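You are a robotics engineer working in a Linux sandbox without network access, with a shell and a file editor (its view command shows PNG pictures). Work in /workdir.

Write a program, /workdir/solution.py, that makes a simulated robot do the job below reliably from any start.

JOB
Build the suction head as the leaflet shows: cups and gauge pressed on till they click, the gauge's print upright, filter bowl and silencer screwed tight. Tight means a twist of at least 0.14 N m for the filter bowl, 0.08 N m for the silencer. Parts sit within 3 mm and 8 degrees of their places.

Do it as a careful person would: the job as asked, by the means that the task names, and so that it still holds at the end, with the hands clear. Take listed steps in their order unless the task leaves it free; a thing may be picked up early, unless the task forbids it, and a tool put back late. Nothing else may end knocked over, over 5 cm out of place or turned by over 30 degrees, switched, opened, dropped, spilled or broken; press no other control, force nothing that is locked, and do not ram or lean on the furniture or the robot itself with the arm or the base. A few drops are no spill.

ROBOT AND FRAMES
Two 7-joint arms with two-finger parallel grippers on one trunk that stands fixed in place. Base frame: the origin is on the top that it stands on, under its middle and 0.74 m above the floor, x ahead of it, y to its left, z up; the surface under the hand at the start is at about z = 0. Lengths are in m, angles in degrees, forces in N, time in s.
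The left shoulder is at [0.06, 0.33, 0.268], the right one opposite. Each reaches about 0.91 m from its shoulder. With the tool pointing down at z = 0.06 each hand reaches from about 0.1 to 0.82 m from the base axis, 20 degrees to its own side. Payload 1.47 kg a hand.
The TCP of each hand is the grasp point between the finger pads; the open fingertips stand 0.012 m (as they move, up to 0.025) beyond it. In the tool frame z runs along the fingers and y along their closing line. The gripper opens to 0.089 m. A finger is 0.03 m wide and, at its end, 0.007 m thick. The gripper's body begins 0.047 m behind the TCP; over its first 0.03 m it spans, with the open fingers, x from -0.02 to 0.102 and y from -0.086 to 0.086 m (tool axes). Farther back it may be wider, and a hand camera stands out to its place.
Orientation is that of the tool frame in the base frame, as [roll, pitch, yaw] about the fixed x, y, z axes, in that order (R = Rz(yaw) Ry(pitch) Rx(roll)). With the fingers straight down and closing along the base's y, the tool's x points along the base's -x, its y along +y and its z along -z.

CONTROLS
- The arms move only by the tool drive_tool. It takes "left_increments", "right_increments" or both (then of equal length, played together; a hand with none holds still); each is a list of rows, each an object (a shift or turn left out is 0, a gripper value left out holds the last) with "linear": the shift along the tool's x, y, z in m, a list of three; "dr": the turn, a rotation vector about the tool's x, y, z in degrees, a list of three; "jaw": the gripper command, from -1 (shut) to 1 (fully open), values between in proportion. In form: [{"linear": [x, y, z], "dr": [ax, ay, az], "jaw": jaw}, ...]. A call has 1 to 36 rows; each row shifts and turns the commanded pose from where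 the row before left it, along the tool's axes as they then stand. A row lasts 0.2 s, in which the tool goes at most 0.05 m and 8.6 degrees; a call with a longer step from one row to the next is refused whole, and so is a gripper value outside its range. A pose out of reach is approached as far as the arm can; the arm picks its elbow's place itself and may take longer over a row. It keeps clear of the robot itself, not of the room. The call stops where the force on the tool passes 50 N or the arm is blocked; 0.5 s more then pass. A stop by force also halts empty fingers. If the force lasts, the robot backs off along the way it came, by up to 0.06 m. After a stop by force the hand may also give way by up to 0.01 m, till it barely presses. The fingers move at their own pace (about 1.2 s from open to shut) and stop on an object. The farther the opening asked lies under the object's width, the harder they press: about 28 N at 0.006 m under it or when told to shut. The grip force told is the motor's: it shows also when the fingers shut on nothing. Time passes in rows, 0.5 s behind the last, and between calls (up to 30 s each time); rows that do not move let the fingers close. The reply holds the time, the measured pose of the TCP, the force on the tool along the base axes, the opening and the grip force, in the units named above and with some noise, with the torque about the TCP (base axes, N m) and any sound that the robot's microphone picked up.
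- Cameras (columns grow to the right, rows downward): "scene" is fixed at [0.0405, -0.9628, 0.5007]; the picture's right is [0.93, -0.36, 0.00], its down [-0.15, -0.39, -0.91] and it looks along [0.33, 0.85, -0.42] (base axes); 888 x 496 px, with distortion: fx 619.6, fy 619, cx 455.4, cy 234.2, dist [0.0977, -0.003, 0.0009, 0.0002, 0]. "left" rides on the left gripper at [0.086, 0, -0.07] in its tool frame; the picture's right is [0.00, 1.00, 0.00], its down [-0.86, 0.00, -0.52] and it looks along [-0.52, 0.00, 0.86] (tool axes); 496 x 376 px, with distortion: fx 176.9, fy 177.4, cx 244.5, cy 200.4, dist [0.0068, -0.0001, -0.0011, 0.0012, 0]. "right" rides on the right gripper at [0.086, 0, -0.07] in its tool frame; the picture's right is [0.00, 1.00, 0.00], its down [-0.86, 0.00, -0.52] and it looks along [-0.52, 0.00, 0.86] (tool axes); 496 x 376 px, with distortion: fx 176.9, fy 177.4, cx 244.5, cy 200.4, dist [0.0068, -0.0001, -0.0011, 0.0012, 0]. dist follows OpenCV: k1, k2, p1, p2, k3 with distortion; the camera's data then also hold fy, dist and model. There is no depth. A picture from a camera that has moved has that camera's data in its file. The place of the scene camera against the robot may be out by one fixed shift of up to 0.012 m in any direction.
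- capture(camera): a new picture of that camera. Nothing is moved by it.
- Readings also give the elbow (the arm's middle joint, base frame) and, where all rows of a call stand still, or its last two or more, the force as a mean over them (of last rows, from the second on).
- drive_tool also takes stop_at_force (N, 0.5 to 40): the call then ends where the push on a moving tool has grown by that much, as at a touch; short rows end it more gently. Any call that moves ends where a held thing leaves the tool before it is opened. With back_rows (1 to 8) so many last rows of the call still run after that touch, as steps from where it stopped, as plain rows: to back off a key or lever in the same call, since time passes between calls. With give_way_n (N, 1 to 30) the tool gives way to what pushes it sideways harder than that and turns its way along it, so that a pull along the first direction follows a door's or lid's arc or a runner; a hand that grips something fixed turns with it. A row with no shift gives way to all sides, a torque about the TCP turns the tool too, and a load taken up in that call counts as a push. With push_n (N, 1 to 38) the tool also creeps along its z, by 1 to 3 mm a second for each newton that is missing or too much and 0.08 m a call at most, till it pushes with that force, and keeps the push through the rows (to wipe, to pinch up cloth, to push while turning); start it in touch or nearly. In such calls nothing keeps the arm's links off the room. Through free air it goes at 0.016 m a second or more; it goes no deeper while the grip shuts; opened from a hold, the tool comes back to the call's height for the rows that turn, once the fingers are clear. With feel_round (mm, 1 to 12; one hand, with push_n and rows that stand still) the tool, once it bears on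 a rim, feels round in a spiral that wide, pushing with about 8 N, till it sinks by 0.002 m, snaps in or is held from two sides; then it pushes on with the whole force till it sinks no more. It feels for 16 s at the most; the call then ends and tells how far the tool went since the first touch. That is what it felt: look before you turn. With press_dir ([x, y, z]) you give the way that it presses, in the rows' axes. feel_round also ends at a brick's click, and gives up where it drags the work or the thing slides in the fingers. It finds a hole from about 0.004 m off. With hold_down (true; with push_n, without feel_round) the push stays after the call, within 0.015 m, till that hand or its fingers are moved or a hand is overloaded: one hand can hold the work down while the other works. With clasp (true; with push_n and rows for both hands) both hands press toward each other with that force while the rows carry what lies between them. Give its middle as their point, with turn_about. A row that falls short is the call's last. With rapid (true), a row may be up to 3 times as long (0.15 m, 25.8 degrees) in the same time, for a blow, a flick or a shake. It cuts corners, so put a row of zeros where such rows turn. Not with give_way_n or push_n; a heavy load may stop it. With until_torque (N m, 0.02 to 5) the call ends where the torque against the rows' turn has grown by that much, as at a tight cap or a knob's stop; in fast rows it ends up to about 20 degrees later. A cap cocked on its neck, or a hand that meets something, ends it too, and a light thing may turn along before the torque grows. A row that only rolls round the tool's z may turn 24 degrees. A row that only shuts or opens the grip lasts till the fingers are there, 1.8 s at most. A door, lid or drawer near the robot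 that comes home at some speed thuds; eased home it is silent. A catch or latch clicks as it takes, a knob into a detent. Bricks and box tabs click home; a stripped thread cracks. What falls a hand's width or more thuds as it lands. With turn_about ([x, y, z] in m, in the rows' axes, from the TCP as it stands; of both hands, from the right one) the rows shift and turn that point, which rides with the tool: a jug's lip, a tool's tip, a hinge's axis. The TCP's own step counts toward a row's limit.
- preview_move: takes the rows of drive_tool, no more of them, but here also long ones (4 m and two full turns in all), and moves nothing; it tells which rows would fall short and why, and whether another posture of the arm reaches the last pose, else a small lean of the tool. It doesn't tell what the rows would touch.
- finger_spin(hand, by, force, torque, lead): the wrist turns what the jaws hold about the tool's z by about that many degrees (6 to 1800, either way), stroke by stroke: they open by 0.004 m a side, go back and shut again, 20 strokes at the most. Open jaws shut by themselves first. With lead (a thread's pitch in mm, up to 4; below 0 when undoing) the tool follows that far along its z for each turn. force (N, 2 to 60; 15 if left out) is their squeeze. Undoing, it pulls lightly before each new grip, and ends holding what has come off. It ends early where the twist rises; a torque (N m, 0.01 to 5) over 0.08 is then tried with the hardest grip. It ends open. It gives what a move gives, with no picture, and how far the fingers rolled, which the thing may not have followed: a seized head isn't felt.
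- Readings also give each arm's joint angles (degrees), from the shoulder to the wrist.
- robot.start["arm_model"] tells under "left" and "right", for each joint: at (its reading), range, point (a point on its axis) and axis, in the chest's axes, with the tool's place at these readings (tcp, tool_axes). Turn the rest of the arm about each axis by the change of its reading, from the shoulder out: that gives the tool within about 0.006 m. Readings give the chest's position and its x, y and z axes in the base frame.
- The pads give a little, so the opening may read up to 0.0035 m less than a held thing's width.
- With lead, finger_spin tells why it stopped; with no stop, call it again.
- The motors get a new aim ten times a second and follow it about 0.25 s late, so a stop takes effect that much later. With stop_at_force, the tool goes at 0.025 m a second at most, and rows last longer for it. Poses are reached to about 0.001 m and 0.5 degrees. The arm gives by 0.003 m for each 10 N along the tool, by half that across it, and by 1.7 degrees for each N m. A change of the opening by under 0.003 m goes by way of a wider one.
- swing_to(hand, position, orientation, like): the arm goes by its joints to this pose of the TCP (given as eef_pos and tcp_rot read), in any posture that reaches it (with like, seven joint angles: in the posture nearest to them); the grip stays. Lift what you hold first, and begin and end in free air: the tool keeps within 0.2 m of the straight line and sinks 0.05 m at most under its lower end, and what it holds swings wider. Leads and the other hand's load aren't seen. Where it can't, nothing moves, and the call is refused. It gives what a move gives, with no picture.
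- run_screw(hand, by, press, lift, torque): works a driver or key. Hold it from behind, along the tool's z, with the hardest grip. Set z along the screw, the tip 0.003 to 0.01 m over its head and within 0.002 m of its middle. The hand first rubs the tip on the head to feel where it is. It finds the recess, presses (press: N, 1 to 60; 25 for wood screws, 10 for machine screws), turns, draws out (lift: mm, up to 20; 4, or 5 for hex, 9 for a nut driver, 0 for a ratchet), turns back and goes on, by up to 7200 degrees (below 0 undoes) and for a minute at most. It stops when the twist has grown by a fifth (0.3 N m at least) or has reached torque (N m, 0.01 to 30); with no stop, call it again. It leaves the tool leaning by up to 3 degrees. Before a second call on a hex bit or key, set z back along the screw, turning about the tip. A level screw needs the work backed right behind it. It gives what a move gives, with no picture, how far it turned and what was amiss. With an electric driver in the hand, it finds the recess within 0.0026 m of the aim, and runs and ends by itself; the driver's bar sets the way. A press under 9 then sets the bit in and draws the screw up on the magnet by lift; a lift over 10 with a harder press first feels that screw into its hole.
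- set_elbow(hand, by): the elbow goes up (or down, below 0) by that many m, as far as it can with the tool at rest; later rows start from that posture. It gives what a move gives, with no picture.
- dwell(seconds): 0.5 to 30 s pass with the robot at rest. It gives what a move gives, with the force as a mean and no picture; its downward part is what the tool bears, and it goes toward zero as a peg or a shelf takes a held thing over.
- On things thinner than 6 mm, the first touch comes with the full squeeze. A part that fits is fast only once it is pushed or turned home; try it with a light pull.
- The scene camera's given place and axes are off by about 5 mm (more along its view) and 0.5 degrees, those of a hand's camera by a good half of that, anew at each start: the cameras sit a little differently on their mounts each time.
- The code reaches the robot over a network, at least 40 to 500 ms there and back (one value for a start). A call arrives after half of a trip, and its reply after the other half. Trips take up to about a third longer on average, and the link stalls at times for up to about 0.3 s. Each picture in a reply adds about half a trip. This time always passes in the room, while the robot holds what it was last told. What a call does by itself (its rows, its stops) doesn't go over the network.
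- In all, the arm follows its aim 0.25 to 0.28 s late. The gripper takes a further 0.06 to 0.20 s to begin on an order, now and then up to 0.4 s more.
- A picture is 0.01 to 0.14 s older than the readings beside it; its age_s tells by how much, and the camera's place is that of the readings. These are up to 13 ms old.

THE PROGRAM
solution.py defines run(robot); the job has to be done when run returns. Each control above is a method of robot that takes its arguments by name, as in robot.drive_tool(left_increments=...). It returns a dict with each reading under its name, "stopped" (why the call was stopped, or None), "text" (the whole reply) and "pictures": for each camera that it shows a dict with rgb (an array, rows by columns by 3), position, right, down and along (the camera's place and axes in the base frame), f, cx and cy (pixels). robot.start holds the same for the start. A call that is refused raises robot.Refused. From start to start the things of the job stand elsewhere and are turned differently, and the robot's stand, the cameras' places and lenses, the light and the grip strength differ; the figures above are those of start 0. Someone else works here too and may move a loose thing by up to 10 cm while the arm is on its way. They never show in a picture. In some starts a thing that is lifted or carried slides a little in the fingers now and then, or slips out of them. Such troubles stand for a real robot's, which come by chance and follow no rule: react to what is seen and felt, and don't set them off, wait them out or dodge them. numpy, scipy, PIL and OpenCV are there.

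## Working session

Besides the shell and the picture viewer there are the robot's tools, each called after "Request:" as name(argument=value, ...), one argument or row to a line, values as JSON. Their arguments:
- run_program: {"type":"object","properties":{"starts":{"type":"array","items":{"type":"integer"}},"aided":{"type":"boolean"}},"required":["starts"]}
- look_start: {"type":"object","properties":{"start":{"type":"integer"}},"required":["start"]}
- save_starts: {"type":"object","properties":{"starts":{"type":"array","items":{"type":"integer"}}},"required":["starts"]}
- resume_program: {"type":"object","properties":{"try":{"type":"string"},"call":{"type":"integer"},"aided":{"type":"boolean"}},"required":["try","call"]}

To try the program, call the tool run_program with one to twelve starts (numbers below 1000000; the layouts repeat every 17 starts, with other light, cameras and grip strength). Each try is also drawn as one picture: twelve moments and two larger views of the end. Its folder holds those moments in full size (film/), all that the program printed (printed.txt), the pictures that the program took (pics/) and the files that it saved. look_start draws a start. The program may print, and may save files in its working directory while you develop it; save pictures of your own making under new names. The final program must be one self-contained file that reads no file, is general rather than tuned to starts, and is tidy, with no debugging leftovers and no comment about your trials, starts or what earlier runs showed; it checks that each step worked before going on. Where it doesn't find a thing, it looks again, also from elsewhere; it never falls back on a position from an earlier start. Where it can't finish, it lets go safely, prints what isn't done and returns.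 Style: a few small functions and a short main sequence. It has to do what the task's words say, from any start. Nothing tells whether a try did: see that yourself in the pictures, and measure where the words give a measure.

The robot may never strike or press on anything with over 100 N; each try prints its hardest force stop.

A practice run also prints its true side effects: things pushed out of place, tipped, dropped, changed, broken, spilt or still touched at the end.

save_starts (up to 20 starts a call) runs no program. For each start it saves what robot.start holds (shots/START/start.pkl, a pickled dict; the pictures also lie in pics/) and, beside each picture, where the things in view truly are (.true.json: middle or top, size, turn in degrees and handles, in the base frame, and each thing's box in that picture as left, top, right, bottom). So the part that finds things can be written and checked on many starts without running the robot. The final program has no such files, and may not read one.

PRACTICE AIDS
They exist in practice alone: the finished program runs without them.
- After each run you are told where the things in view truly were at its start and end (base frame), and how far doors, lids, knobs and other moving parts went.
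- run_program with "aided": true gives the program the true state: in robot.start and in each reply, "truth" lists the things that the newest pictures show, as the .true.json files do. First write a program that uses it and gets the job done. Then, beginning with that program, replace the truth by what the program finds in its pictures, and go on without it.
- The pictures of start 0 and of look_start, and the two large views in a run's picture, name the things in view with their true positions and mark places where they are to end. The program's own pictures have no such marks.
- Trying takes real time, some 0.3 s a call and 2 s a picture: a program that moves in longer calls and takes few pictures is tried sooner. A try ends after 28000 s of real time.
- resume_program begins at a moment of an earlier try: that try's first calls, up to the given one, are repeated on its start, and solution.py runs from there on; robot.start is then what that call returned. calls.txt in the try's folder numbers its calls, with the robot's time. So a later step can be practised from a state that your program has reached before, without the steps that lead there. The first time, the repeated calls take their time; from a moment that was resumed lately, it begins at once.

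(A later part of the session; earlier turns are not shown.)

```bash
cd /workdir; ls; ls src dev; wc -l src/*; cat src/a_geometry.py src/b_camera.py src/c_outline.py src/d_plate.py
```

```text
dev
pics
runs
shots
solution.py
src
start0
view
dev:
base.py
build.sh
c1.py
c2.py
col.py
det.pkl
det.py
det2.py
dial.py
ex1.py
ex2.py
ex3.py
ex4.py
geo.pkl
geo0.py
geo1.py
layouts.py
load.py
p1_camera.py
plates0.pkl
prep.py
prof.py
recorder.py
survey.pkl
t1.py
t2.py
t3.py
util.py
v1.py
v2.py
v3.py

src:
a_geometry.py
b_camera.py
c_outline.py
d_plate.py
e_arm.py
g_parts.py
h_table.py
i_survey.py
j_job.py
   83 src/a_geometry.py
   91 src/b_camera.py
   70 src/c_outline.py
   32 src/d_plate.py
  142 src/e_arm.py
  111 src/g_parts.py
   58 src/h_table.py
   86 src/i_survey.py
  245 src/j_job.py
  918 total
import cv2
import numpy as np
from scipy.optimize import least_squares
from scipy.spatial.transform import Rotation

MM = 0.001
UP = np.array([0.0, 0.0, 1.0])
PLATE = np.array([146.5, 56.6, 34.5]) * MM      # half length, half width, height
LEAFLET_HALF_WIDTH, LEAFLET_SLOPE, LEAFLET_DEPTH = 0.21, np.radians(55), 0.2


class Trouble(Exception):
    """A step that didn't work and may be tried again."""


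class Lost(Exception):
    """The job can't be taken further."""


# ---------------------------------------------------------------- geometry

def turn(vector):
    return Rotation.from_rotvec(vector).as_matrix()


def about_z(degrees):
    return turn([0, 0, np.radians(degrees)])


def about_y(degrees):
    return turn([0, np.radians(degrees), 0])


def length(v):
    return np.linalg.norm(v, axis=-1)


def unit(v):
    return v / np.maximum(length(v), 1e-12)[..., None]


def wrap(degrees):
    return (degrees + 180) % 360 - 180


def ramp(x, low, high):
    return np.clip((x - low) / (high - low), 0, 1)


def grid(*ranges):
    return np.stack(np.meshgrid(*ranges, indexing="ij"), -1)


class Frame:
    def __init__(self, origin, axes=np.eye(3)):
        self.origin, self.axes = np.array(origin, float), axes

    def out(self, points):
        return points @ self.axes.T + self.origin

    def into(self, points):
        return (points - self.origin) @ self.axes

    def carry(self, frame):
        return Frame(self.out(frame.origin), self.axes @ frame.axes)

    def regard(self, frame):
        return Frame(self.into(frame.origin), self.axes.T @ frame.axes)


def on_table(x, y, yaw=0.0):
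    return Frame([x, y, 0], about_z(yaw))


def tool_frame(pose):
    """A hand's pose is x, y, z, yaw and lean; with no lean the fingers point straight down."""
    return Frame(pose[:3], about_z(pose[3]) @ about_y(180 - pose[4]))


def heading(direction):
    return np.degrees(np.arctan2(direction[..., 1], direction[..., 0]))


# ---------------------------------------------------------------- pictures

FINGER_ROW = 226                                # below this row the fingers may hide things


class View:
    """A hand camera's picture. `error` is the camera's shift and turn on its mount."""

    def __init__(self, picture, error):
        self.rgb, self.error = picture["rgb"].astype(np.float32), error
        self.focal, self.centre = np.array([picture["f"], picture["fy"]]), np.array([picture["cx"], picture["cy"]])
        self.dist = picture["dist"]
        axes = np.column_stack([picture["right"], picture["down"], picture["along"]])
        self.given = Frame(picture["position"], Rotation.from_matrix(axes).as_matrix())
        self.tint = tint_against_wood(self.rgb)

    @property
    def eye(self):
        return self.given.out(self.error[:3])

    def project(self, points):
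        seen = (points - self.eye) @ (self.given.axes @ turn(self.error[3:]))
        x, y = np.moveaxis(np.clip(seen[..., :2] / np.maximum(seen[..., 2:], 1e-4), -3, 3), -1, 0)
        k1, k2, p1, p2, k3 = self.dist
        r2 = x * x + y * y
        radial = 1 + r2 * (k1 + r2 * (k2 + r2 * k3))
        bent = [x * radial + 2 * p1 * x * y + p2 * (r2 + 2 * x * x), y * radial + 2 * p2 * x * y + p1 * (r2 + 2 * y * y)]
        return np.stack(bent, -1) * self.focal + self.centre


def tint_against_wood(rgb):
    """Per pixel: log red/green, log green/blue and log brightness, less those of the table's wood nearby."""
    log = np.log(cv2.GaussianBlur(rgb, (0, 0), 0.5) + 8)
    tint = np.dstack([log[..., 0] - log[..., 1], log[..., 1] - log[..., 2], log.mean(2)])
    lit = tint[:FINGER_ROW:2, ::2].reshape(-1, 3)
    lit = lit[lit[:, 2] >= np.percentile(lit[:, 2], 15)]
    warmth = lit[:, 0] + lit[:, 1]
    tint -= np.median(lit[abs(warmth - np.percentile(warmth, 85)) < 0.08], 0)
    wood = woodiness(tint)
    tint[..., 2] -= cv2.blur(wood * tint[..., 2], (61, 61)) / (cv2.blur(wood, (61, 61)) + 0.02)
    return tint


def woodiness(tint):
    return ramp(length(tint[..., :2]), 0.14, 0.07) * ramp(tint[..., 2], -0.9, -0.6)


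def sample(image, pixels, smooth=cv2.INTER_LINEAR):
    """The image's values at these pixels; zero outside it."""
    rows = pixels.astype(np.float32).reshape(-1, pixels.shape[-2], 2)
    return cv2.remap(image, rows, None, smooth).reshape(pixels.shape[:-1] + image.shape[2:])


def greyness(tint):
    return ramp(-tint[..., 0] - tint[..., 1], 0.12, 0.26)


def best_match(views, level, template, yaws):
    """Score, x, y and yaw of the best place for a template of (grey, dark) weights at this height."""
    step = 0.004
    spots = grid(np.arange(0, 0.9, step), np.arange(-0.7, 0.7, step), [level])[:, :, 0]
    looks = [np.dstack([2 * greyness(v.tint) - 1, ramp(-v.tint[..., 2], 0.3, 0.7), np.ones_like(v.tint[..., 0])]) for v in views]
    seen = sum(sample(look[:FINGER_ROW], view.project(spots)) for look, view in zip(looks, views))
    seen = seen / np.maximum(seen[..., 2:], 1)
    around, best = grid(*[np.arange(-62, 63) * step] * 2), (-np.inf,)
    for yaw in yaws:
        weights = template(*np.moveaxis(around @ about_z(yaw)[:2, :2], -1, 0))
        score = sum(cv2.filter2D(seen[..., k], -1, w, borderType=cv2.BORDER_CONSTANT) for k, w in enumerate(weights))
        at = np.unravel_index(score.argmax(), score.shape)
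        best = max(best, (score[at], *spots[at][:2], yaw))
    return best


def share(mask):
    return mask / mask.sum()


def plate_template(u, v):
    outside = np.maximum(abs(u) - PLATE[0], abs(v) - PLATE[1])
    boss = np.hypot(u - 0.082, v - 0.028) < 0.016
    return share(outside < 0) - share(abs(outside - 0.014) < 0.01), 0.5 * share(boss)


def leaflet_template(u, v):
    """The leaflet's foot edge and its two corners; the frame's origin is the middle of that edge."""
    beside, behind = abs(u) - LEAFLET_HALF_WIDTH, abs(v - 0.012) < 0.012
    edge = share(behind & (beside < 0)) - share((abs(v + 0.012) < 0.012) & (beside < 0))
    corners = share(behind & (abs(beside + 0.015) < 0.015)) - share(behind & (abs(beside - 0.015) < 0.015))
    return [0.75 * edge + 0.25 * corners]


# ---------------------------------------------------------------- fitting outlines to pictures

def hidden(profile, points, eye):
    """Which points a solid of revolution hides from the eye; all in the solid's frame."""
    ray = points[:, None] + unit(eye - points)[:, None] * np.arange(0.0005, 0.06, 0.001)[:, None]
    radius = np.interp(ray[..., 2], profile[:, 1], profile[:, 0], 0, 0)
    return (length(ray[..., :2]) < radius - 5e-5).any(1)


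def ring(radius, height, angles):
    return np.stack(np.broadcast_arrays(radius * np.cos(angles), radius * np.sin(angles), height), -1)


def line(a, b, count):
    return a + (b - a) * np.arange(0.5, count)[:, None] / count, np.tile(unit(b - a), (count, 1))


def outline(profile, eye):
    """Points and tangents of the rims and flanks that the eye sees of a solid of revolution."""
    angles = np.arange(24) * np.pi / 12
    pieces = [(ring(r, z, angles), ring(1, 0, angles + np.pi / 2)) for r, z in profile]
    for (r0, z0), (r1, z1) in zip(profile, profile[1:]):
        graze = (r0 + (r1 - r0) * (eye[2] - z0) / max(z1 - z0, 1e-6)) / length(eye[:2])
        if z1 - z0 > 0.003 and abs(graze) < 1:
            for angle in np.arctan2(eye[1], eye[0]) + np.arccos(graze) * np.array([-1, 1]):
                pieces.append(line(ring(r0, z0, angle), ring(r1, z1, angle), int((z1 - z0) / 0.003) + 1))
    points, tangents = map(np.vstack, zip(*pieces))
    seen = ~hidden(profile, points, eye)
    return points[seen], tangents[seen]


def nearest_edges(view, points, tangents, reach):
    """For each outline point: the edge within `reach` pixels across it, that direction, and the edge's weight."""
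    pixels = view.project(points)
    across = unit(view.project(points + tangents * 1e-4) - pixels)[:, ::-1] * [1, -1]
    steps = np.arange(-reach - 1, reach + 1.01, 0.25)
    strip = sample(view.rgb, pixels[:, None] + across[:, None] * steps[:, None], cv2.INTER_CUBIC)
    slope = cv2.GaussianBlur(length(strip[:, 4:] - strip[:, :-4]), (5, 1), 1)
    before, peak, after, steps = slope[:, :-2], slope[:, 1:-1], slope[:, 2:], steps[3:-3]
    worth = peak * (peak >= np.maximum(before, after)) * np.exp(-0.5 * (steps / reach) ** 2)
    best = np.arange(len(pixels)), worth.argmax(1)
    shift = steps[best[1]] + 0.125 * (before - after)[best] / np.minimum((before - 2 * peak + after)[best], -1e-6)
    inside = ((pixels > 4) & (pixels < np.array(view.rgb.shape[1::-1]) - 5)).all(1)
    weight = ramp(peak[best] / np.sqrt(abs(strip).mean((1, 2)) + 10), 0.4, 1.8) * inside * (worth[best] > 0)
    return pixels + across * np.clip(shift, -reach, reach)[:, None], across, weight


def fit_outline(views, shape, place, values, reaches, slack=np.inf):
    """Adjust `values` until the outline `shape(eye)`, put in the frame `place(values)`, lies on the pictures' edges.

    `slack` tells how far each value may be expected to stray. Also returns the share of the outline that is found.
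    """
    first = values = np.array(values, float)
    for reach in reaches:
        frame, matches = place(values), []
        for view in views:
            points, tangents = shape(frame.into(view.eye))
            matches.append((view, points, *nearest_edges(view, frame.out(points), tangents @ frame.axes.T, reach)))

        def gaps(trial):
            moved = place(trial)
            return np.concatenate([((view.project(moved.out(points)) - edges) * across).sum(1)
                                   for view, points, edges, across, _ in matches])

        weights = np.concatenate([match[-1] for match in matches])
        values = least_squares(lambda trial: np.append(gaps(trial) * weights, (trial - first) / slack), values,
                               loss="cauchy", f_scale=reach / 4, x_scale="jac", max_nfev=5).x
    return values, np.mean(np.sqrt(weights) * np.exp(-gaps(values) ** 2))


def stem(top):
    return [(5.8, 34.5), (5.8, top - 10), (3.6, top - 10), (3.6, top)]


STUDS = [((u, v), stem(81 if u != -55 else 67)) for u in (-122, -55, 12) for v in (35, -35)] + [
    ((70, -35), [(4.8, 34.5), (4.8, 44.7)]), ((128, -32), [(4.6, 34.5), (4.6, 43.8)]),
    ((82, 28), [(16.8, 34.5), (16.8, 43), (5, 43), (5, 53)])]


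def plate_outline(eye):
    corners = PLATE * [[1, 1, 1], [-1, 1, 1], [-1, -1, 1], [1, -1, 1]]
    pieces = [line(a, b, 40) for a, b in zip(corners, np.roll(corners, 1, 0))]
    for spot, profile in STUDS:
        foot = np.append(spot, 0) * MM
        points, tangents = outline(np.array(profile) * MM, eye - foot)
        pieces.append((points + foot, tangents))
    return map(np.vstack, zip(*pieces))


def calibrate(arms, views, guess):
    """Fit the plate's place and the mounting of both hand cameras to pictures of the bare plate."""
    def place(values):
        for arm, error in zip(arms, values[3:].reshape(2, 6)):
            arm.camera_error[:] = error
        return on_table(*values[:3])

    slack = [0.1, 0.1, 30] + 2 * ([0.004] * 3 + [0.01] * 3)
    values, found = fit_outline(views, plate_outline, place, [*guess, *np.zeros(12)], (8, 6, 4, 3, 2, 1.5, 1.25), slack)
    note("calibrated", values[:3], values[3:] * 1000, found)
    return place(values)
```

```bash
cd /workdir; cat src/e_arm.py src/g_parts.py
```

```text
# ---------------------------------------------------------------- the arms

OPEN = 0.089
CARRY = 0.175                                   # height of the hand on its ways
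BASE_BERTH = 0.22                               # ways keep this far from the arm's own base


class Arm:
    def __init__(self, robot, side):
        self.robot, self.side, self.reply = robot, side, robot.start
        model = robot.start["arm_model"][side]
        self.shoulder = np.array(model["point"][0][:2])
        self.wrist_sense = np.sign(model["axis"][6][2] * -model["tool_axes"][2][2])
        self.camera_error, self.parked, self.other, self.heard = np.zeros(6), False, None, ""

    def read(self, name):
        return np.array(self.reply[f"{self.side}_{name}"])

    def frame(self):
        return Frame(self.read("eef_pos"), Rotation.from_euler("xyz", self.read("tcp_rot"), degrees=True).as_matrix())

    def distance(self, points):
        return length(points[..., :2] - self.shoulder)

    def bearing(self, points):
        away = points[..., :2] - self.shoulder
        return np.degrees(np.arctan2(away[..., 1], away[..., 0]))

    def twist(self, pose):
        """The yaw against the bearing from the shoulder; the wrist can turn it from about 0 to 360."""
        return pose[3] - self.bearing(pose)

    def pose(self):
        tool = self.frame()
        yaw, lean = np.degrees(np.arctan2([-tool.axes[0, 1], -tool.axes[2, 0]], [tool.axes[1, 1], -tool.axes[2, 2]]))
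        wound = self.bearing(tool.origin) + 180 + self.wrist_sense * self.read("joint angles")[6]
        return np.array([*tool.origin, wound + wrap(yaw - wound), lean])

    def rows(self, poses, step=0.048, swing=8.4):
        rows, here = [], self.frame()
        for there in map(tool_frame, poses):
            shift, spin = here.into(there.origin), Rotation.from_matrix(here.axes.T @ there.axes).as_rotvec()
            count = int(max(length(shift) / step, np.degrees(length(spin)) / swing)) + 1
            rows += [{"linear": (shift / count @ turn(spin * k / count)).tolist(), "dr": np.degrees(spin / count).tolist()}
                     for k in range(count)]
            here = there
        return rows

    def take(self, reply):
        self.reply = reply
        self.heard += str(reply.get("heard", ""))

    def drive(self, rows, **options):
        for k in range(0, len(rows), 36):
            self.take(self.robot.drive_tool(**{f"{self.side}_increments": rows[k:k + 36]}, **options))
            if self.reply["stopped"]:
                break

    def reaches(self, poses):
        rows = self.rows(poses, 9, 999)
        try:
            return "every row is in reach" in self.robot.preview_move(**{f"{self.side}_increments": rows})["text"]
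        except self.robot.Refused:
            return False

    def move(self, *poses, **options):
        self.drive(self.rows(poses), **options)

    def settle(self, pose, within):
        """Go to a pose nearby and correct the small error with which a move ends."""
        for _ in range(4):
            self.move(pose)
            if length(self.pose()[:2] - pose[:2]) < within:
                break

    def lower(self, depth, force):
        self.drive([{"linear": (self.frame().axes[2] * -depth / 4).tolist()}] * 4, stop_at_force=force)

    def push(self, force, **options):
        self.drive([{}] * 5, push_n=force, **options)

    def grip(self, opening):
        self.drive([{"jaw": float(min(2 * opening / OPEN - 1, 1))}])

    def look(self):
        return View(self.robot.capture(camera=self.side)["pictures"][self.side], self.camera_error)


def hand_points(opening):
    """Points on the fingers, the gripper's body and the camera, in the tool frame."""
    tip = np.sqrt(0.055 ** 2 - (opening / 2 - 0.009) ** 2) - 0.030
    fingers = grid(np.linspace(-0.015, 0.015, 7), np.linspace(0, 1, 4), np.arange(0, 0.071, 0.005)).reshape(-1, 3)
    thickness = np.interp(fingers[:, 2], [0, 0.025, 0.04, 0.055], [0.007, 0.012, 0.02, 0.04])
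    fingers = np.column_stack([fingers[:, 0], opening / 2 + fingers[:, 1] * thickness, tip - fingers[:, 2]])
    blocks = [grid(np.linspace(*x, 8), np.linspace(-y, y, 10), z).reshape(-1, 3) for x, y, z in (
        ((-0.02, 0.02), 0.06, [-0.047]), ((0.02, 0.102), 0.04, [-0.047]),
        ((-0.04, 0.11), 0.05, [-0.077, -0.12]), ((-0.05, 0.05), 0.05, [-0.17, -0.25]))]
    return np.vstack([fingers, fingers * [1, -1, 1], *blocks])


def route(arm, table, goal):
    """Poses that lead up, round the front of the arm's base, over what is in the way and down to the goal."""
    start, hand = arm.pose(), hand_points(OPEN)
    twists = arm.twist(start), arm.twist(goal)
    count = min(int(max(length(goal[:2] - start[:2]) / 0.04, abs(np.diff(twists)[0]) / 7, abs(goal[3] - start[3]) / 7)) + 2, 28)
    way = np.linspace(start, goal, count)
    berth = BASE_BERTH ** 2 - (way[:, 1] - arm.shoulder[1]) ** 2
    way[:, 0] = np.maximum(way[:, 0], np.where(berth > 0, arm.shoulder[0] + np.sqrt(abs(berth)), -1))
    way[:, 3] = arm.bearing(way) + np.linspace(*twists, count)
    way = np.vstack([start, way, goal])
    way[:, 2] = np.maximum(way[:, 2], CARRY)
    for pose in way:
        while table.clearance(tool_frame(pose).out(hand)) < 0.015:
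            pose[2] += 0.02
            if pose[2] > 0.4:
                return None
    return [*way, goal]


def travel(arm, table, goal, *then):
    """Go to the goal if the way there is free and in reach, and so are the poses `then`."""
    park(arm.other, table)
    return follow(arm, route(arm, table, goal), then)


def follow(arm, way, then=()):
    if way is None or not arm.reaches([*way, *then]):
        return False
    arm.parked = False
    arm.move(*way)
    return length(arm.pose()[:3] - way[-1][:3]) < 0.02


def park(arm, table):
    """Take the hand out to its own side, out of the other arm's way."""
    twist = np.clip(arm.twist(arm.pose()), 60, 300)
    for bearing in np.sign(arm.shoulder[1]) * np.array([75, 95, 55]):
        if not arm.parked:
            spot = arm.shoulder + ring(0.27, 0, np.radians(bearing))[:2]
            arm.parked = follow(arm, route(arm, table, np.array([*spot, 0.3, bearing + twist, 0])))


# ---------------------------------------------------------------- the parts

# A paint's tint against wood: on a face that stands, and on one that looks up.
WHITE = (-0.07, -0.12, -0.25), (-0.16, -0.24, 0.5)
BLACK = (-0.02, -0.07, -1.1), (-0.14, -0.25, -0.62)
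RED = (0.7, 0.0, -1.0), (0.78, -0.11, -0.5)
BLUE = (-0.5, -0.66, -1.0), (-0.63, -0.74, -0.32)
YELLOW = (0.01, 0.26, -0.4), (-0.07, 0.17, 0.33)
GLASS = (-0.16, -0.2, -0.45), (-0.23, -0.28, 0.0)
GREY = (-0.07, -0.15, -0.55), (-0.19, -0.31, 0.0)
BRASS = (0.09, 0.25, -0.63), (0.05, 0.45, -0.1)


class Kind:
    """A solid of revolution: radius and height (mm) from the foot up, and the paint between each two of them."""

    def __init__(self, name, pinch, profile, paints):
        self.name, self.profile, self.paints = name, np.array(profile) * MM, np.array(paints)
        self.pinch = UP * pinch * MM            # where the middle of the finger pads goes
        self.radius, self.height = self.profile.max(0)

    def outline(self, eye):
        return outline(self.profile, eye)


SHORT_SLEEVE = Kind("short sleeve", 19, [(10.8, 0), (10.8, 23.2), (6.4, 23.2)], [WHITE] * 2)
LONG_SLEEVE = Kind("long sleeve", 28, [(10.8, 0), (10.8, 37.1), (6.4, 37.1)], [BLACK] * 2)
SMALL_CUP = Kind("small cup", 18, [(10.8, 0), (10.8, 13.5), (12.8, 17.8), (9.5, 22.5), (14.8, 29.7), (0, 29.7)], [RED] * 5)
LARGE_CUP = Kind("large cup", 18, [(10.8, 0), (10.8, 13.5), (16.3, 17.6), (10.7, 22.5), (18.9, 29.7), (0, 29.7)], [BLUE] * 5)
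ELEMENT = Kind("filter element", 26, [(11.7, 0), (11.7, 33.3), (6.4, 33.3)], [YELLOW] * 2)
BOWL = Kind("filter bowl", 44, [(22.2, 0), (22, 13), (20.3, 52), (0, 52)], [BLACK, GLASS, GLASS])
SILENCER = Kind("silencer", 36, [(11, 0), (11, 9), (11, 44.5), (0, 44.5)], [BRASS, GREY, GREY])
GAUGE = Kind("gauge", 22, [(10, 0), (10, 14.2), (19.6, 14.2), (18.2, 30.2), (0, 30.2)], [BRASS, BLACK, BLACK, WHITE])
KINDS = SHORT_SLEEVE, LONG_SLEEVE, SMALL_CUP, LARGE_CUP, ELEMENT, BOWL, SILENCER, GAUGE


def likeness(tint, paint):
    hue = length((tint - paint)[..., :2]) / (0.06 + 0.15 * length(paint[..., :2]) + 0.08 * ramp(paint[..., 2], -0.5, -1))
    brightness = (np.maximum(tint[..., 2], -1.1) - paint[..., 2]) / 0.38
    return np.exp(-0.5 * (hue ** 2 + brightness ** 2))


def paint_match(view, kind, frame):
    """How well the picture shows this kind's paints where a part in this frame would be, from 0 to 1."""
    eye, angles, total = frame.into(view.eye), np.arange(48) * np.pi / 24, np.zeros(2)
    for low, high, (shaded, lit) in zip(kind.profile, kind.profile[1:], kind.paints):
        r, z = (low + (high - low) * np.resize([0.3, 0.5, 0.7], 48)[:, None]).T
        points, normals = ring(r, z, angles), ring(high[1] - low[1], low[0] - high[0], angles)
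        area = r * np.maximum((normals * unit(eye - points)).sum(1), 0) * ~hidden(kind.profile, points, eye)
        paint = shaded + (lit - shaded) * np.maximum(unit(normals) @ frame.axes[2], 0)[:, None]
        total += likeness(sample(view.tint, view.project(frame.out(points))), paint) @ area, area.sum()
    return total[0] / total[1]


def disc(radius, step):
    return length(grid(*[np.arange(-16, 17) * step] * 2)) < radius


def likely_spots(view, kind):
    """Places on the table over which the picture shows something like the top of a standing part."""
    step = 0.002
    spots = grid(*[np.arange(-0.3, 0.3, step)] * 2, [0])[:, :, 0] + [*view.eye[:2], kind.height]
    like = sample(likeness(view.tint, kind.paints[-1, 1]).astype(np.float32), view.project(spots))
    face = disc(kind.profile[-2, 0] - MM, step) & ~disc(kind.profile[-1, 0], step)
    around = disc(kind.radius + 0.008, step) & ~disc(kind.radius + 0.002, step)
    score = cv2.filter2D(like, -1, share(face) - share(around))
    return spots[(score > 0.15) & (score == cv2.dilate(score, np.ones((9, 9))))]


def well_seen(view, point):
    column, row = view.project(point)
    return 20 < column < view.rgb.shape[1] - 20 and 15 < row < FINGER_ROW - 8 and unit(view.eye - point)[2] > 0.6


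class Part:
    """A part and its frame: the origin is the middle of its foot, and z runs along its axis."""

    def __init__(self, kind, frame, score=0.0):
        self.kind, self.frame, self.score = kind, frame, score
        self.middle = frame.out(UP * kind.height / 2)

    def refit(self, view, ways=np.eye(3)[:2], reaches=(3, 1.5)):
        """This part, shifted along `ways` to where the picture shows it."""
        def place(shift):
            return Frame(self.frame.origin + shift @ ways, self.frame.axes)

        shift, found = fit_outline([view], self.kind.outline, place, np.zeros(len(ways)), reaches, 0.005)
        frame = place(shift)
        if self.kind is GAUGE:
            frame = frame.carry(on_table(0, 0, dial_yaw(view, frame)))
        return Part(self.kind, frame, found * paint_match(view, self.kind, frame))

    def overlaps(self, other):
        return length(self.middle - other.middle) < 0.9 * (self.kind.radius + other.kind.radius)

    def is_gone(self, view):
        top = self.frame.out(ring(0.75 * self.kind.radius, self.kind.height - MM, np.arange(12) * np.pi / 6))
        return well_seen(view, self.middle) and woodiness(sample(view.tint, view.project(top))).mean() > 0.6


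def dial_yaw(view, frame):
    """By how much the gauge's print (ticks, needle and word) is turned against this frame."""
    ticks = ring(15, 0, np.radians(np.arange(-35, 216, 25)))
    needle = ring(np.arange(4, 15), 0, np.radians(-35))
    word = np.linspace([-7, -9.3, 0], [7, -9.3, 0], 11)
    ink = np.vstack([ticks, ticks, word, needle]) * MM + UP * GAUGE.height
    turned = ink @ Rotation.from_rotvec(np.outer(np.radians(np.arange(360)), -UP)).as_matrix()
    tint = sample(view.tint, view.project(frame.out(turned)))
    return np.argmax(2 * tint[:, -len(needle):, 0].sum(1) - np.maximum(tint[..., 2], np.median(tint[..., 2]) - 0.4).sum(1))
```

```bash
cd /workdir; cat src/h_table.py src/i_survey.py src/j_job.py; cat dev/recorder.py dev/build.sh dev/load.py dev/util.py
```

```text
# ---------------------------------------------------------------- what is known of the table

SURE = 0.3                                      # the least score of a part that counts as seen


def box_gap(points, half_x, half_y, top):
    x, y, z = np.moveaxis(points, -1, 0)
    return np.max([abs(x) - half_x, abs(y) - half_y, 2 * (z - top)], 0)


def post_gap(points, posts):
    """Gaps to the nearest of some upright cylinders, each given as x, y, radius and top."""
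    x, y, z = np.moveaxis(points[..., None], -2, 0)
    return np.maximum(np.hypot(x - posts[:, 0], y - posts[:, 1]) - posts[:, 2], 2 * (z - posts[:, 3])).min(-1, initial=1)


class Table:
    def __init__(self, plate, leaflet, arms):
        self.plate, self.leaflet, self.loose, self.mounted = plate, leaflet, [], []
        self.robot_posts = np.array([[*arm.shoulder, 0.064, 0.2] for arm in arms] + [[0, 0, 0.05, 0.5]])

    def fixed_gap(self, points):
        """Gaps to the plate, its feet, the leaflet and the wall behind that."""
        on_plate, (u, v, z) = self.plate.into(points), np.moveaxis(self.leaflet.into(points), -1, 0)
        feet = box_gap(abs(on_plate) - [0.1, 0, 0], 0.013, PLATE[1] + 0.026, 0.014)
        leaflet = np.max([abs(u) - LEAFLET_HALF_WIDTH, z * np.cos(LEAFLET_SLOPE) - v * np.sin(LEAFLET_SLOPE), z - 0.27], 0)
        return np.min([box_gap(on_plate, *PLATE), feet, leaflet, LEAFLET_DEPTH - v], 0)

    def posts(self, parts):
        studs = [[*self.plate.out(np.append(spot, 0) * MM)[:2], *np.max(profile, 0) * MM] for spot, profile in STUDS]
        return np.array(studs + [[*part.middle[:2], part.kind.radius, part.middle[2] + part.kind.height / 2] for part in parts])

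    def clearance(self, points, but=np.full(3, np.inf)):
        """The least gap between these points and anything on the table but what stands at one spot."""
        posts = self.posts(self.mounted + self.loose)
        return min(self.fixed_gap(points).min(), post_gap(points, posts[length(posts[:, :2] - but[:2]) > 0.008]).min())

    def hides(self, eye, point):
        ray = np.linspace(point, eye, 60)
        return min(self.fixed_gap(ray).min(), post_gap(ray, np.vstack([self.posts(self.mounted), self.robot_posts])).min()) < 0

    def standing_parts(self, view):
        for kind in KINDS:
            for top in likely_spots(view, kind):
                part = Part(kind, on_table(*top[:2]))
                room = min(self.fixed_gap(part.frame.origin + UP * MM), post_gap(top, self.robot_posts))
                if well_seen(view, part.middle) and room > 0.8 * kind.radius and not self.hides(view.eye, top):
                    yield part.refit(view)

    def notice(self, view):
        """Bring the list of loose parts up to date with a picture."""
        self.loose = [part for part in self.loose if not part.is_gone(view)]
        for part in sorted(self.standing_parts(view), key=lambda part: part.score):
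            rivals = [other for other in self.loose if other.overlaps(part)]
            if part.score > SURE and all(part.score > other.score for other in rivals):
                self.loose = [other for other in self.loose if other not in rivals] + [part]


# ---------------------------------------------------------------- looking round

def effort(arm, poses):
    """Roughly the seconds that it takes the arm to get to these poses."""
    here = arm.pose()
    twists = poses[:, 3] - arm.bearing(poses)
    return np.maximum(length(poses[:, :2] - here[:2]) / 0.2, abs(twists - arm.twist(here)) / 35)


def in_sight(poses, spots):
    """For each pose of the hand, which spots of the table its camera sees well."""
    away = spots[None, :, :2] - poses[:, None, :2]
    ahead = ring(1, 0, np.radians(poses[:, 3]))[:, None, :2]
    along, aside = (away * ahead).sum(2) + 0.086, (away * ahead[..., ::-1] * [-1, 1]).sum(2)
    height = poses[:, 2:3] + 0.07 - 0.04
    return (along > -0.22 * height) & (along < 0.78 * height) & (abs(aside) < 0.85 * height)


def sweep(arm, table, spots, height, twists=range(30, 331, 60)):
    """Yield pictures until all of these spots that the arm can look at have been in view."""
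    poses = grid(np.arange(0.24, 0.66, 0.08), np.arange(-120, 121, 12), twists).reshape(-1, 3)
    places = ring(poses[:, 0], height, np.radians(poses[:, 1])) + [*arm.shoulder, 0]
    poses = np.column_stack([places, poses[:, 1] + poses[:, 2], np.zeros(len(poses))])
    poses = poses[(poses[:, 0] > 0.1) & (length(poses[:, :2]) > 0.2)]
    sight = in_sight(poses, spots)
    for _ in range(40):
        best = np.argmax(sight.sum(1) / (8 + effort(arm, poses)))
        if sight[best].sum() <= len(spots) // 100:
            return
        if table.clearance(tool_frame(poses[best]).out(hand_points(OPEN))) > 0.03 and travel(arm, table, poses[best]):
            sight[:, sight[best].copy()] = False
            yield arm.look()
        sight[(length(poses[:, :2] - poses[best, :2]) < 0.06) & (abs(wrap(poses[:, 3] - poses[best, 3])) < 30)] = False


def table_spots(table):
    """Spots all over the table around the plate."""
    spots = table.plate.out(grid(np.arange(-0.5, 0.51, 0.025), np.arange(-0.3, 0.27, 0.025), [0]).reshape(-1, 3))
    u, v, _ = table.leaflet.into(spots).T
    return spots[((abs(u) > LEAFLET_HALF_WIDTH) | (v < 0)) & (spots[:, 0] > 0.02)]


def own_spots(arm, spots):
    return spots[arm.distance(spots) <= arm.other.distance(spots)]


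def look_at_plate(arm, table):
    """Pictures of the plate from three places, with the camera turned another way at each."""
    twists = (35, 125, 215) if arm.twist(arm.pose()) < 180 else (325, 235, 145)
    for u, twist in zip(np.sign(arm.shoulder[1]) * np.array([0.06, 0, -0.06]), twists):
        away = table.plate.out(np.array([u, 0, 0]))[:2] - arm.shoulder
        spot = arm.shoulder + unit(away) * np.clip(length(away), 0.24, 0.64)
        if travel(arm, table, np.array([*spot, CARRY, arm.bearing(spot) + twist, 0])):
            yield arm.look()


def survey(robot, arms):
    """Find the plate, the leaflet and the loose parts, and calibrate the hand cameras."""
    views = [View(robot.start["pictures"][arm.side], arm.camera_error) for arm in arms]
    score, *guess = best_match(views, PLATE[2], plate_template, range(0, 360, 3))
    score, *foot = best_match(views, 0, leaflet_template, range(guess[2] - 12, guess[2] + 13, 2))
    table, views = Table(on_table(*guess), on_table(*foot), arms), []
    for arm in arms:
        views += look_at_plate(arm, table)
        views += sweep(arm, table, own_spots(arm, table_spots(table)), 0.23)
    table.plate = calibrate(arms, views, guess)
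    for view in views:
        table.notice(view)
    return table


def find(arms, table, kind):
    """The surest loose part of this kind; if none is known, look round for one, each time from elsewhere."""
    def views():
        for height, twists in ((0.2, (60, 180, 300)), (0.26, (120, 240)), (0.18, (90, 150, 210, 270))):
            for arm in sorted(arms, key=lambda arm: arm.parked):
                yield from sweep(arm, table, own_spots(arm, table_spots(table)), height, twists)

    looking = views()
    while not (parts := [part for part in table.loose if part.kind is kind]):
        if (view := next(looking, None)) is None:
            raise Lost(f"no {kind.name} is to be seen")
        table.notice(view)
    return max(parts, key=lambda part: min(part.score, 0.45) - 0.1 * min(arm.distance(part.middle) for arm in arms if not arm.parked or arm.other.parked))


# ---------------------------------------------------------------- taking and setting down

PAD = np.array([0, 0, 0.012])                   # the middle of the finger pads in the tool frame
TWISTS = np.arange(15, 346, 15)
NEAR, FAR = 0.19, 0.7                           # an upright hand works between these distances from its shoulder


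def opening(kind):
    return 2 * kind.radius + 0.012


def backed(pose, distance):
    return np.array([*tool_frame(pose).out(-UP * distance), *pose[3:]])


def pose_with(held, spot, yaw, lean):
    """The pose that brings a point of the tool frame to a spot."""
    return np.array([*spot - tool_frame([0, 0, 0, yaw, lean]).out(held), yaw, lean])


def awkwardness(arm, table, kind, poses, spot):
    """For each pose at a spot: a cost in seconds for a tight place or a wound-up wrist; infinite if it won't do."""
    hand = hand_points(opening(kind))
    gaps = np.array([table.clearance(tool_frame(pose).out(hand), spot) for pose in poses])
    wrists = arm.distance(np.array([backed(pose, 0.25) for pose in poses]))
    cost = np.maximum(6 - gaps / 0.002, 0) ** 2 + ramp(abs(poses[:, 3] - arm.bearing(poses) - 180), 135, 165) * 4
    return np.where((gaps > 0.002) & (wrists > NEAR) & (wrists < FAR), cost, np.inf)


def approach(arm, table, poses, costs, back):
    """Go to just behind the cheapest of these poses that is in reach, and return that pose."""
    costs = costs + effort(arm, poses)
    for k in np.argsort(costs)[:30]:
        if costs[k] < np.inf and travel(arm, table, backed(poses[k], back), poses[k]):
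            return poses[k]
    return None


def grasps(arm, part, lean):
    pinch = part.frame.out(part.kind.pinch)
    pinch[2] = max(pinch[2], 0.004 + 0.013 * np.cos(np.radians(lean)) + 0.015 * abs(np.sin(np.radians(lean))))
    return np.array([pose_with(PAD, pinch, arm.bearing(pinch) + twist, lean) for twist in TWISTS])


def placings(arm, hold, foot, yaw=None):
    """Poses that stand a held part upright on a spot; with a yaw, the one pose that also turns it so."""
    lean = np.degrees(np.arctan2(-hold.axes[0, 2], -hold.axes[2, 2]))
    twists = TWISTS
    if yaw is not None:
        twists = [(yaw - heading(tool_frame([0, 0, 0, arm.bearing(foot), lean]).carry(hold).axes[:, 0])) % 360]
    return np.array([pose_with(hold.origin, foot, arm.bearing(foot) + twist, lean) for twist in twists])


def look_closely(arm, table, part):
    """The part as a picture from just over it shows it."""
    view = arm.look()
    fresh = part.refit(view, reaches=(4, 2, 1.25))
    note("close", part.kind.name, fresh.frame.origin * 1000, "score", fresh.score, "shift", (fresh.middle - part.middle) * 1000)
    if part in table.loose:
        table.loose.remove(part)
    table.notice(view)
    if fresh.score < SURE:
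        raise Trouble("the part isn't where it was")
    table.loose = [other for other in table.loose if not other.overlaps(fresh)] + [fresh]
    return fresh


def take(arm, table, part, grasp):
    """Take the part from just behind this grasp; returns the part's frame in the tool frame."""
    arm.grip(opening(part.kind))
    fresh = look_closely(arm, table, part)
    grasp = grasp + [*(fresh.middle - part.middle), 0, 0]
    if table.clearance(tool_frame(grasp).out(hand_points(opening(part.kind))), fresh.middle) < 0.001:
        raise Trouble("there is no room for the fingers")
    arm.settle(backed(grasp, 0.035), 0.0012)
    arm.move(grasp, stop_at_force=8)
    if length(arm.pose()[:3] - grasp[:3]) > 0.004:
        raise Trouble("the fingers met something")
    arm.grip(0)
    note("grasp", grasp, "off", (arm.pose() - grasp)[:3] * 1000, "width", arm.read("width") * 1000, arm.read("grip_force"))
    if abs(arm.read("width") - 2 * part.kind.radius) > 0.005:
        raise Trouble("the fingers didn't get the part")
    table.loose.remove(fresh)
    hold = arm.frame().regard(fresh.frame)
    hold.origin[1] = 0
    if grasp[4]:
        arm.move(backed(grasp, 0.075))
    return hold


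def let_go(arm, kind):
    arm.grip(opening(kind))
    arm.move(backed(arm.pose(), max(CARRY - arm.pose()[2], 0.02)))


def check_hold(arm, kind, hold):
    """How the part sits in the fingers now, by a picture."""
    if arm.read("width") < 2 * kind.radius - 0.008:
        raise Trouble("the part has slipped out")
    view, tool = arm.look(), arm.frame()

    def place(values):
        x, y, z, tilt = values
        return tool.carry(Frame(PAD + [x, y, z], about_y(tilt)).carry(Frame(hold.origin - PAD, hold.axes)))

    free, found = fit_outline([view], kind.outline, place, np.zeros(4), (4, 2, 1.25), [0.004, 0.002, 0.004, 5])
    values, found2 = fit_outline([view], kind.outline, place, np.zeros(4), (4, 2, 1.25), [0.004, 0.002, 0.0001, 0.1])
    note("hold", free * [1000, 1000, 1000, 1], found, values * [1000, 1000, 1000, 1], found2)
    return tool.regard(place(values))


def set_aside(arm, table, kind, hold):
    """Stand the held part on a free spot of the table that both hands can work at."""
    spots = table_spots(table)
    room = np.min([table.fixed_gap(spots), post_gap(spots, table.posts(table.loose)), post_gap(spots, table.robot_posts) - 0.05], 0)
    cost = length(spots[:, :2] - arm.pose()[:2]) + 20 * np.maximum(0.08 - room, 0)
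    for hand in (arm, arm.other):
        cost += 10 * np.maximum(abs(hand.distance(spots) - 0.44) - 0.17, 0)
    for spot in spots[np.argsort(cost)[:24:3]]:
        poses = placings(arm, hold, spot)
        if approach(arm, table, poses, awkwardness(arm, table, kind, poses, spot), 0.03) is not None:
            break
    else:
        raise Lost(f"there is no place for the {kind.name}")
    arm.lower(arm.frame().out(hold.origin)[2] + 0.004, 3)
    stood = arm.frame().carry(hold)
    part = Part(kind, on_table(*stood.origin[:2], heading(stood.axes[:, 0])), SURE)
    note("aside", part.frame.origin * 1000, arm.pose())
    table.loose.append(part)
    let_go(arm, kind)


# ---------------------------------------------------------------- mounting

class Step:
    """A part's place: on which stud, how high its foot rests and must be to clear the stud (mm), and how it is fixed."""

    def __init__(self, kind, stud, rest, clear, clicks=False, torque=0.0, pitch=0.0):
        self.kind, self.clicks, self.torque, self.pitch = kind, clicks, torque, pitch
        self.seat, self.stroke = np.array([*STUDS[stud][0], rest]) * MM, (clear - rest) * MM


STEPS = [*[Step(SHORT_SLEEVE, stud, 34.5, 68) for stud in (2, 3)],
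         *[Step(LONG_SLEEVE, stud, 34.5, 82) for stud in (0, 1, 4, 5)],
         *[Step(SMALL_CUP, stud, 58, 68, clicks=True) for stud in (2, 3)],
         *[Step(LARGE_CUP, stud, 72, 82, clicks=True) for stud in (0, 1, 4, 5)],
         Step(ELEMENT, 8, 44.5, 54),
         Step(BOWL, 8, 35, 78, torque=0.2, pitch=2),
         Step(SILENCER, 7, 34.5, 45, torque=0.12, pitch=1.5),
         Step(GAUGE, 6, 34.5, 46, clicks=True)]


def print_yaw(table, kind):
    return heading(table.plate.axes[:, 0]) if kind is GAUGE else None


def fetch(arms, table, step):
    """Take a part for this step in a hand that can mount it; one that is awkward to get is first stood elsewhere."""
    kind, seat = step.kind, table.plate.out(step.seat)
    for _ in range(3):
        part = find(arms, table, kind)
        arms = sorted(arms, key=lambda arm: abs(arm.distance(part.middle) - 0.4) + 0.15 * arm.parked)
        able = [arm for arm in arms if NEAR + 0.02 < arm.distance(seat) < FAR - 0.02]
        for arm, lean in [(arm, 0) for arm in able] + [(arm, lean) for lean in (0, 15, 30, -15, -30) for arm in arms if lean or arm not in able]:
            poses, direct = grasps(arm, part, lean), arm in able and lean == 0
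            costs = awkwardness(arm, table, kind, poses, part.middle)
            if direct and kind is GAUGE:
                ends = [placings(arm, tool_frame(pose).regard(part.frame), seat, print_yaw(table, kind))[0] for pose in poses]
                costs += np.minimum(awkwardness(arm, table, kind, np.array(ends), seat), 40)
            if (grasp := approach(arm, table, poses, costs, 0.075)) is not None:
                break
        else:
            table.loose.remove(part)
            raise Trouble("no hand can get at the part")
        hold = take(arm, table, part, grasp)
        if direct:
            poses = placings(arm, hold, seat, print_yaw(table, kind))
            pose = approach(arm, table, poses, awkwardness(arm, table, kind, poses, seat), step.stroke + 0.01)
            if pose is not None:
                return arm, hold, pose
        set_aside(arm, table, kind, hold)
    raise Trouble("no hand can bring the part to its place")


def insert(arm, step, home):
    """Lower the held part over its stud until it bears, feeling round if it lands on the rim."""
    arm.settle(backed(home, step.stroke + 0.003), 0.0005)
    note("aligned", (arm.pose() - home)[:3] * 1000)
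    arm.heard = ""
    arm.lower(arm.pose()[2] - home[2] + 0.003, 5)
    note("lowered", (arm.pose() - home)[:3] * 1000, arm.heard, arm.read("contact_force"), arm.reply["stopped"])
    if arm.pose()[2] - home[2] > (0.009 if step.torque else 0.003):
        arm.push(8, feel_round=4)
        note("felt", (arm.pose() - home)[:3] * 1000, arm.heard, arm.read("contact_force"), arm.reply["stopped"])


def fasten(arm, step, home):
    if step.clicks and "snap" not in arm.heard:
        arm.push(13)
        note("pushed", (arm.pose() - home)[:3] * 1000, arm.heard, arm.read("contact_force"))
    if step.torque:
        arm.push(6)
        note("pushed", (arm.pose() - home)[:3] * 1000, arm.heard, arm.read("contact_force"))
        for _ in range(3):
            arm.take(arm.robot.finger_spin(hand=arm.side, by=1440, torque=step.torque, lead=step.pitch))
            note("spun", (arm.pose() - home)[:3] * 1000, arm.heard, [l for l in arm.reply["text"].split("\n") if l.startswith(("fing", "stro", "stop"))])
            if "rose to the torque" in arm.reply["text"]:
                break


def mount(arms, table, step):
    kind, seat = step.kind, table.plate.out(step.seat)
    arm, hold, home = fetch(arms, table, step)
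    hold = check_hold(arm, kind, hold)
    home = pose_with(hold.origin, seat, home[3], 0)
    note("home", arm.side, home, "twist", arm.twist(home))
    insert(arm, step, home)
    fasten(arm, step, home)
    let_go(arm, kind)
    view = arm.look()
    part = Part(kind, Frame(seat, table.plate.axes)).refit(view, UP[None], (4, 2, 1.25))
    note("seen", (part.frame.origin - seat)[2] * 1000, "score", part.score, heading(part.frame.axes[:, 0]) if kind is GAUGE else "")
    table.mounted.append(part)
    table.notice(view)


def run(robot):
    arms = left, right = Arm(robot, "left"), Arm(robot, "right")
    left.other, right.other = right, left
    table = survey(robot, arms)
    note("loose", [(p.kind.name, round(float(p.score), 2)) for p in table.loose])
    for step in STEPS:
        for _ in range(3):
            try:
                note("STEP", step.kind.name, step.seat * 1000)
                mount(arms, table, step)
                break
            except Trouble as trouble:
                note("TROUBLE", trouble)
                for arm in arms:
                    if not arm.parked:
                        let_go(arm, step.kind)
            except Lost as trouble:
                note("LOST", trouble)
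                break


_run, _rec, _notes = run, None, []


def note(*items):
    def text(x):
        if isinstance(x, (np.ndarray, np.floating, float)):
            x = np.asarray(x, float)
            return str(np.round(x, 2 if abs(x).max() > 1 and x.size != 5 else 3).tolist())
        return str(x)
    _notes.append(f"{len(_rec.calls) if _rec else 0} {_rec.clock if _rec else 0:.0f}s " + " ".join(map(text, items)))


class _Recorder:
    def __init__(self, robot):
        self._robot, self.start, self.Refused, self.calls, self.clock = robot, robot.start, robot.Refused, [], 0

    def __getattr__(self, name):
        def call(**kw):
            try:
                reply = getattr(self._robot, name)(**kw)
            except self.Refused as e:
                self.calls.append((name, kw, {"refused": str(e)}))
                note("REFUSED", name, str(e)[:150])
                raise
            self.calls.append((name, kw, reply))
            self.clock = reply.get("clock", self.clock)
            if name == "drive_tool" and (reply["stopped"] and len(kw) == 1 or "out of reach" in reply["text"]):
                note("STOPPED", reply["stopped"], "out of reach" in reply["text"])
            if reply.get("heard") not in (None, "snap"):
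                note("HEARD", reply["heard"])
            return reply
        return call


def run(robot):
    import pickle
    global _rec
    _rec = _Recorder(robot)
    try:
        _run(_rec)
    finally:
        pickle.dump((robot.start, _rec.calls), open("log.pkl", "wb"))
        open("notes.txt", "w").write("\n".join(_notes) + "\n")
cd /workdir && cat src/[a-z]_*.py dev/recorder.py > solution.py && python -c "import solution" && wc -l solution.py
from util import *
import glob,time,json,os
SHORT={'short spacer sleeve':'short','long spacer sleeve':'long','small suction cup':'red','large suction cup':'blue','filter element':'element','filter bowl':'bowl','silencer':'silencer','vacuum gauge':'gauge'}
def src(g,pat='[a-z]'):
    for f in sorted(glob.glob(f'/workdir/src/{pat}_*.py')): exec(compile(open(f).read(),f,'exec'),g)
def note(*a): pass
class A:
    def __init__(s): s.camera_error=np.zeros(6)
def survey_logs(): return sorted(glob.glob('/workdir/runs/00[78]_start*/log.pkl'),key=lambda f:int(f.split('start')[1].split('/')[0]))
import pickle,cv2,numpy as np
from scipy.spatial.transform import Rotation as Rot
np.set_printoptions(suppress=True,linewidth=200)
def sheet(ims,name,cols=4,scale=1.,flip=True):
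    ims=[cv2.resize(np.ascontiguousarray(i[::-1,::-1,::-1] if flip else i[:,:,::-1]),None,fx=scale,fy=scale,interpolation=cv2.INTER_CUBIC) for i in ims]
    while len(ims)%cols: ims.append(ims[0]*0)
    cv2.imwrite(f'/workdir/view/{name}.png',np.vstack([np.hstack(ims[k:k+cols]) for k in range(0,len(ims),cols)]))
def rpy(r): return Rot.from_euler('xyz', r, degrees=True).as_matrix()
```

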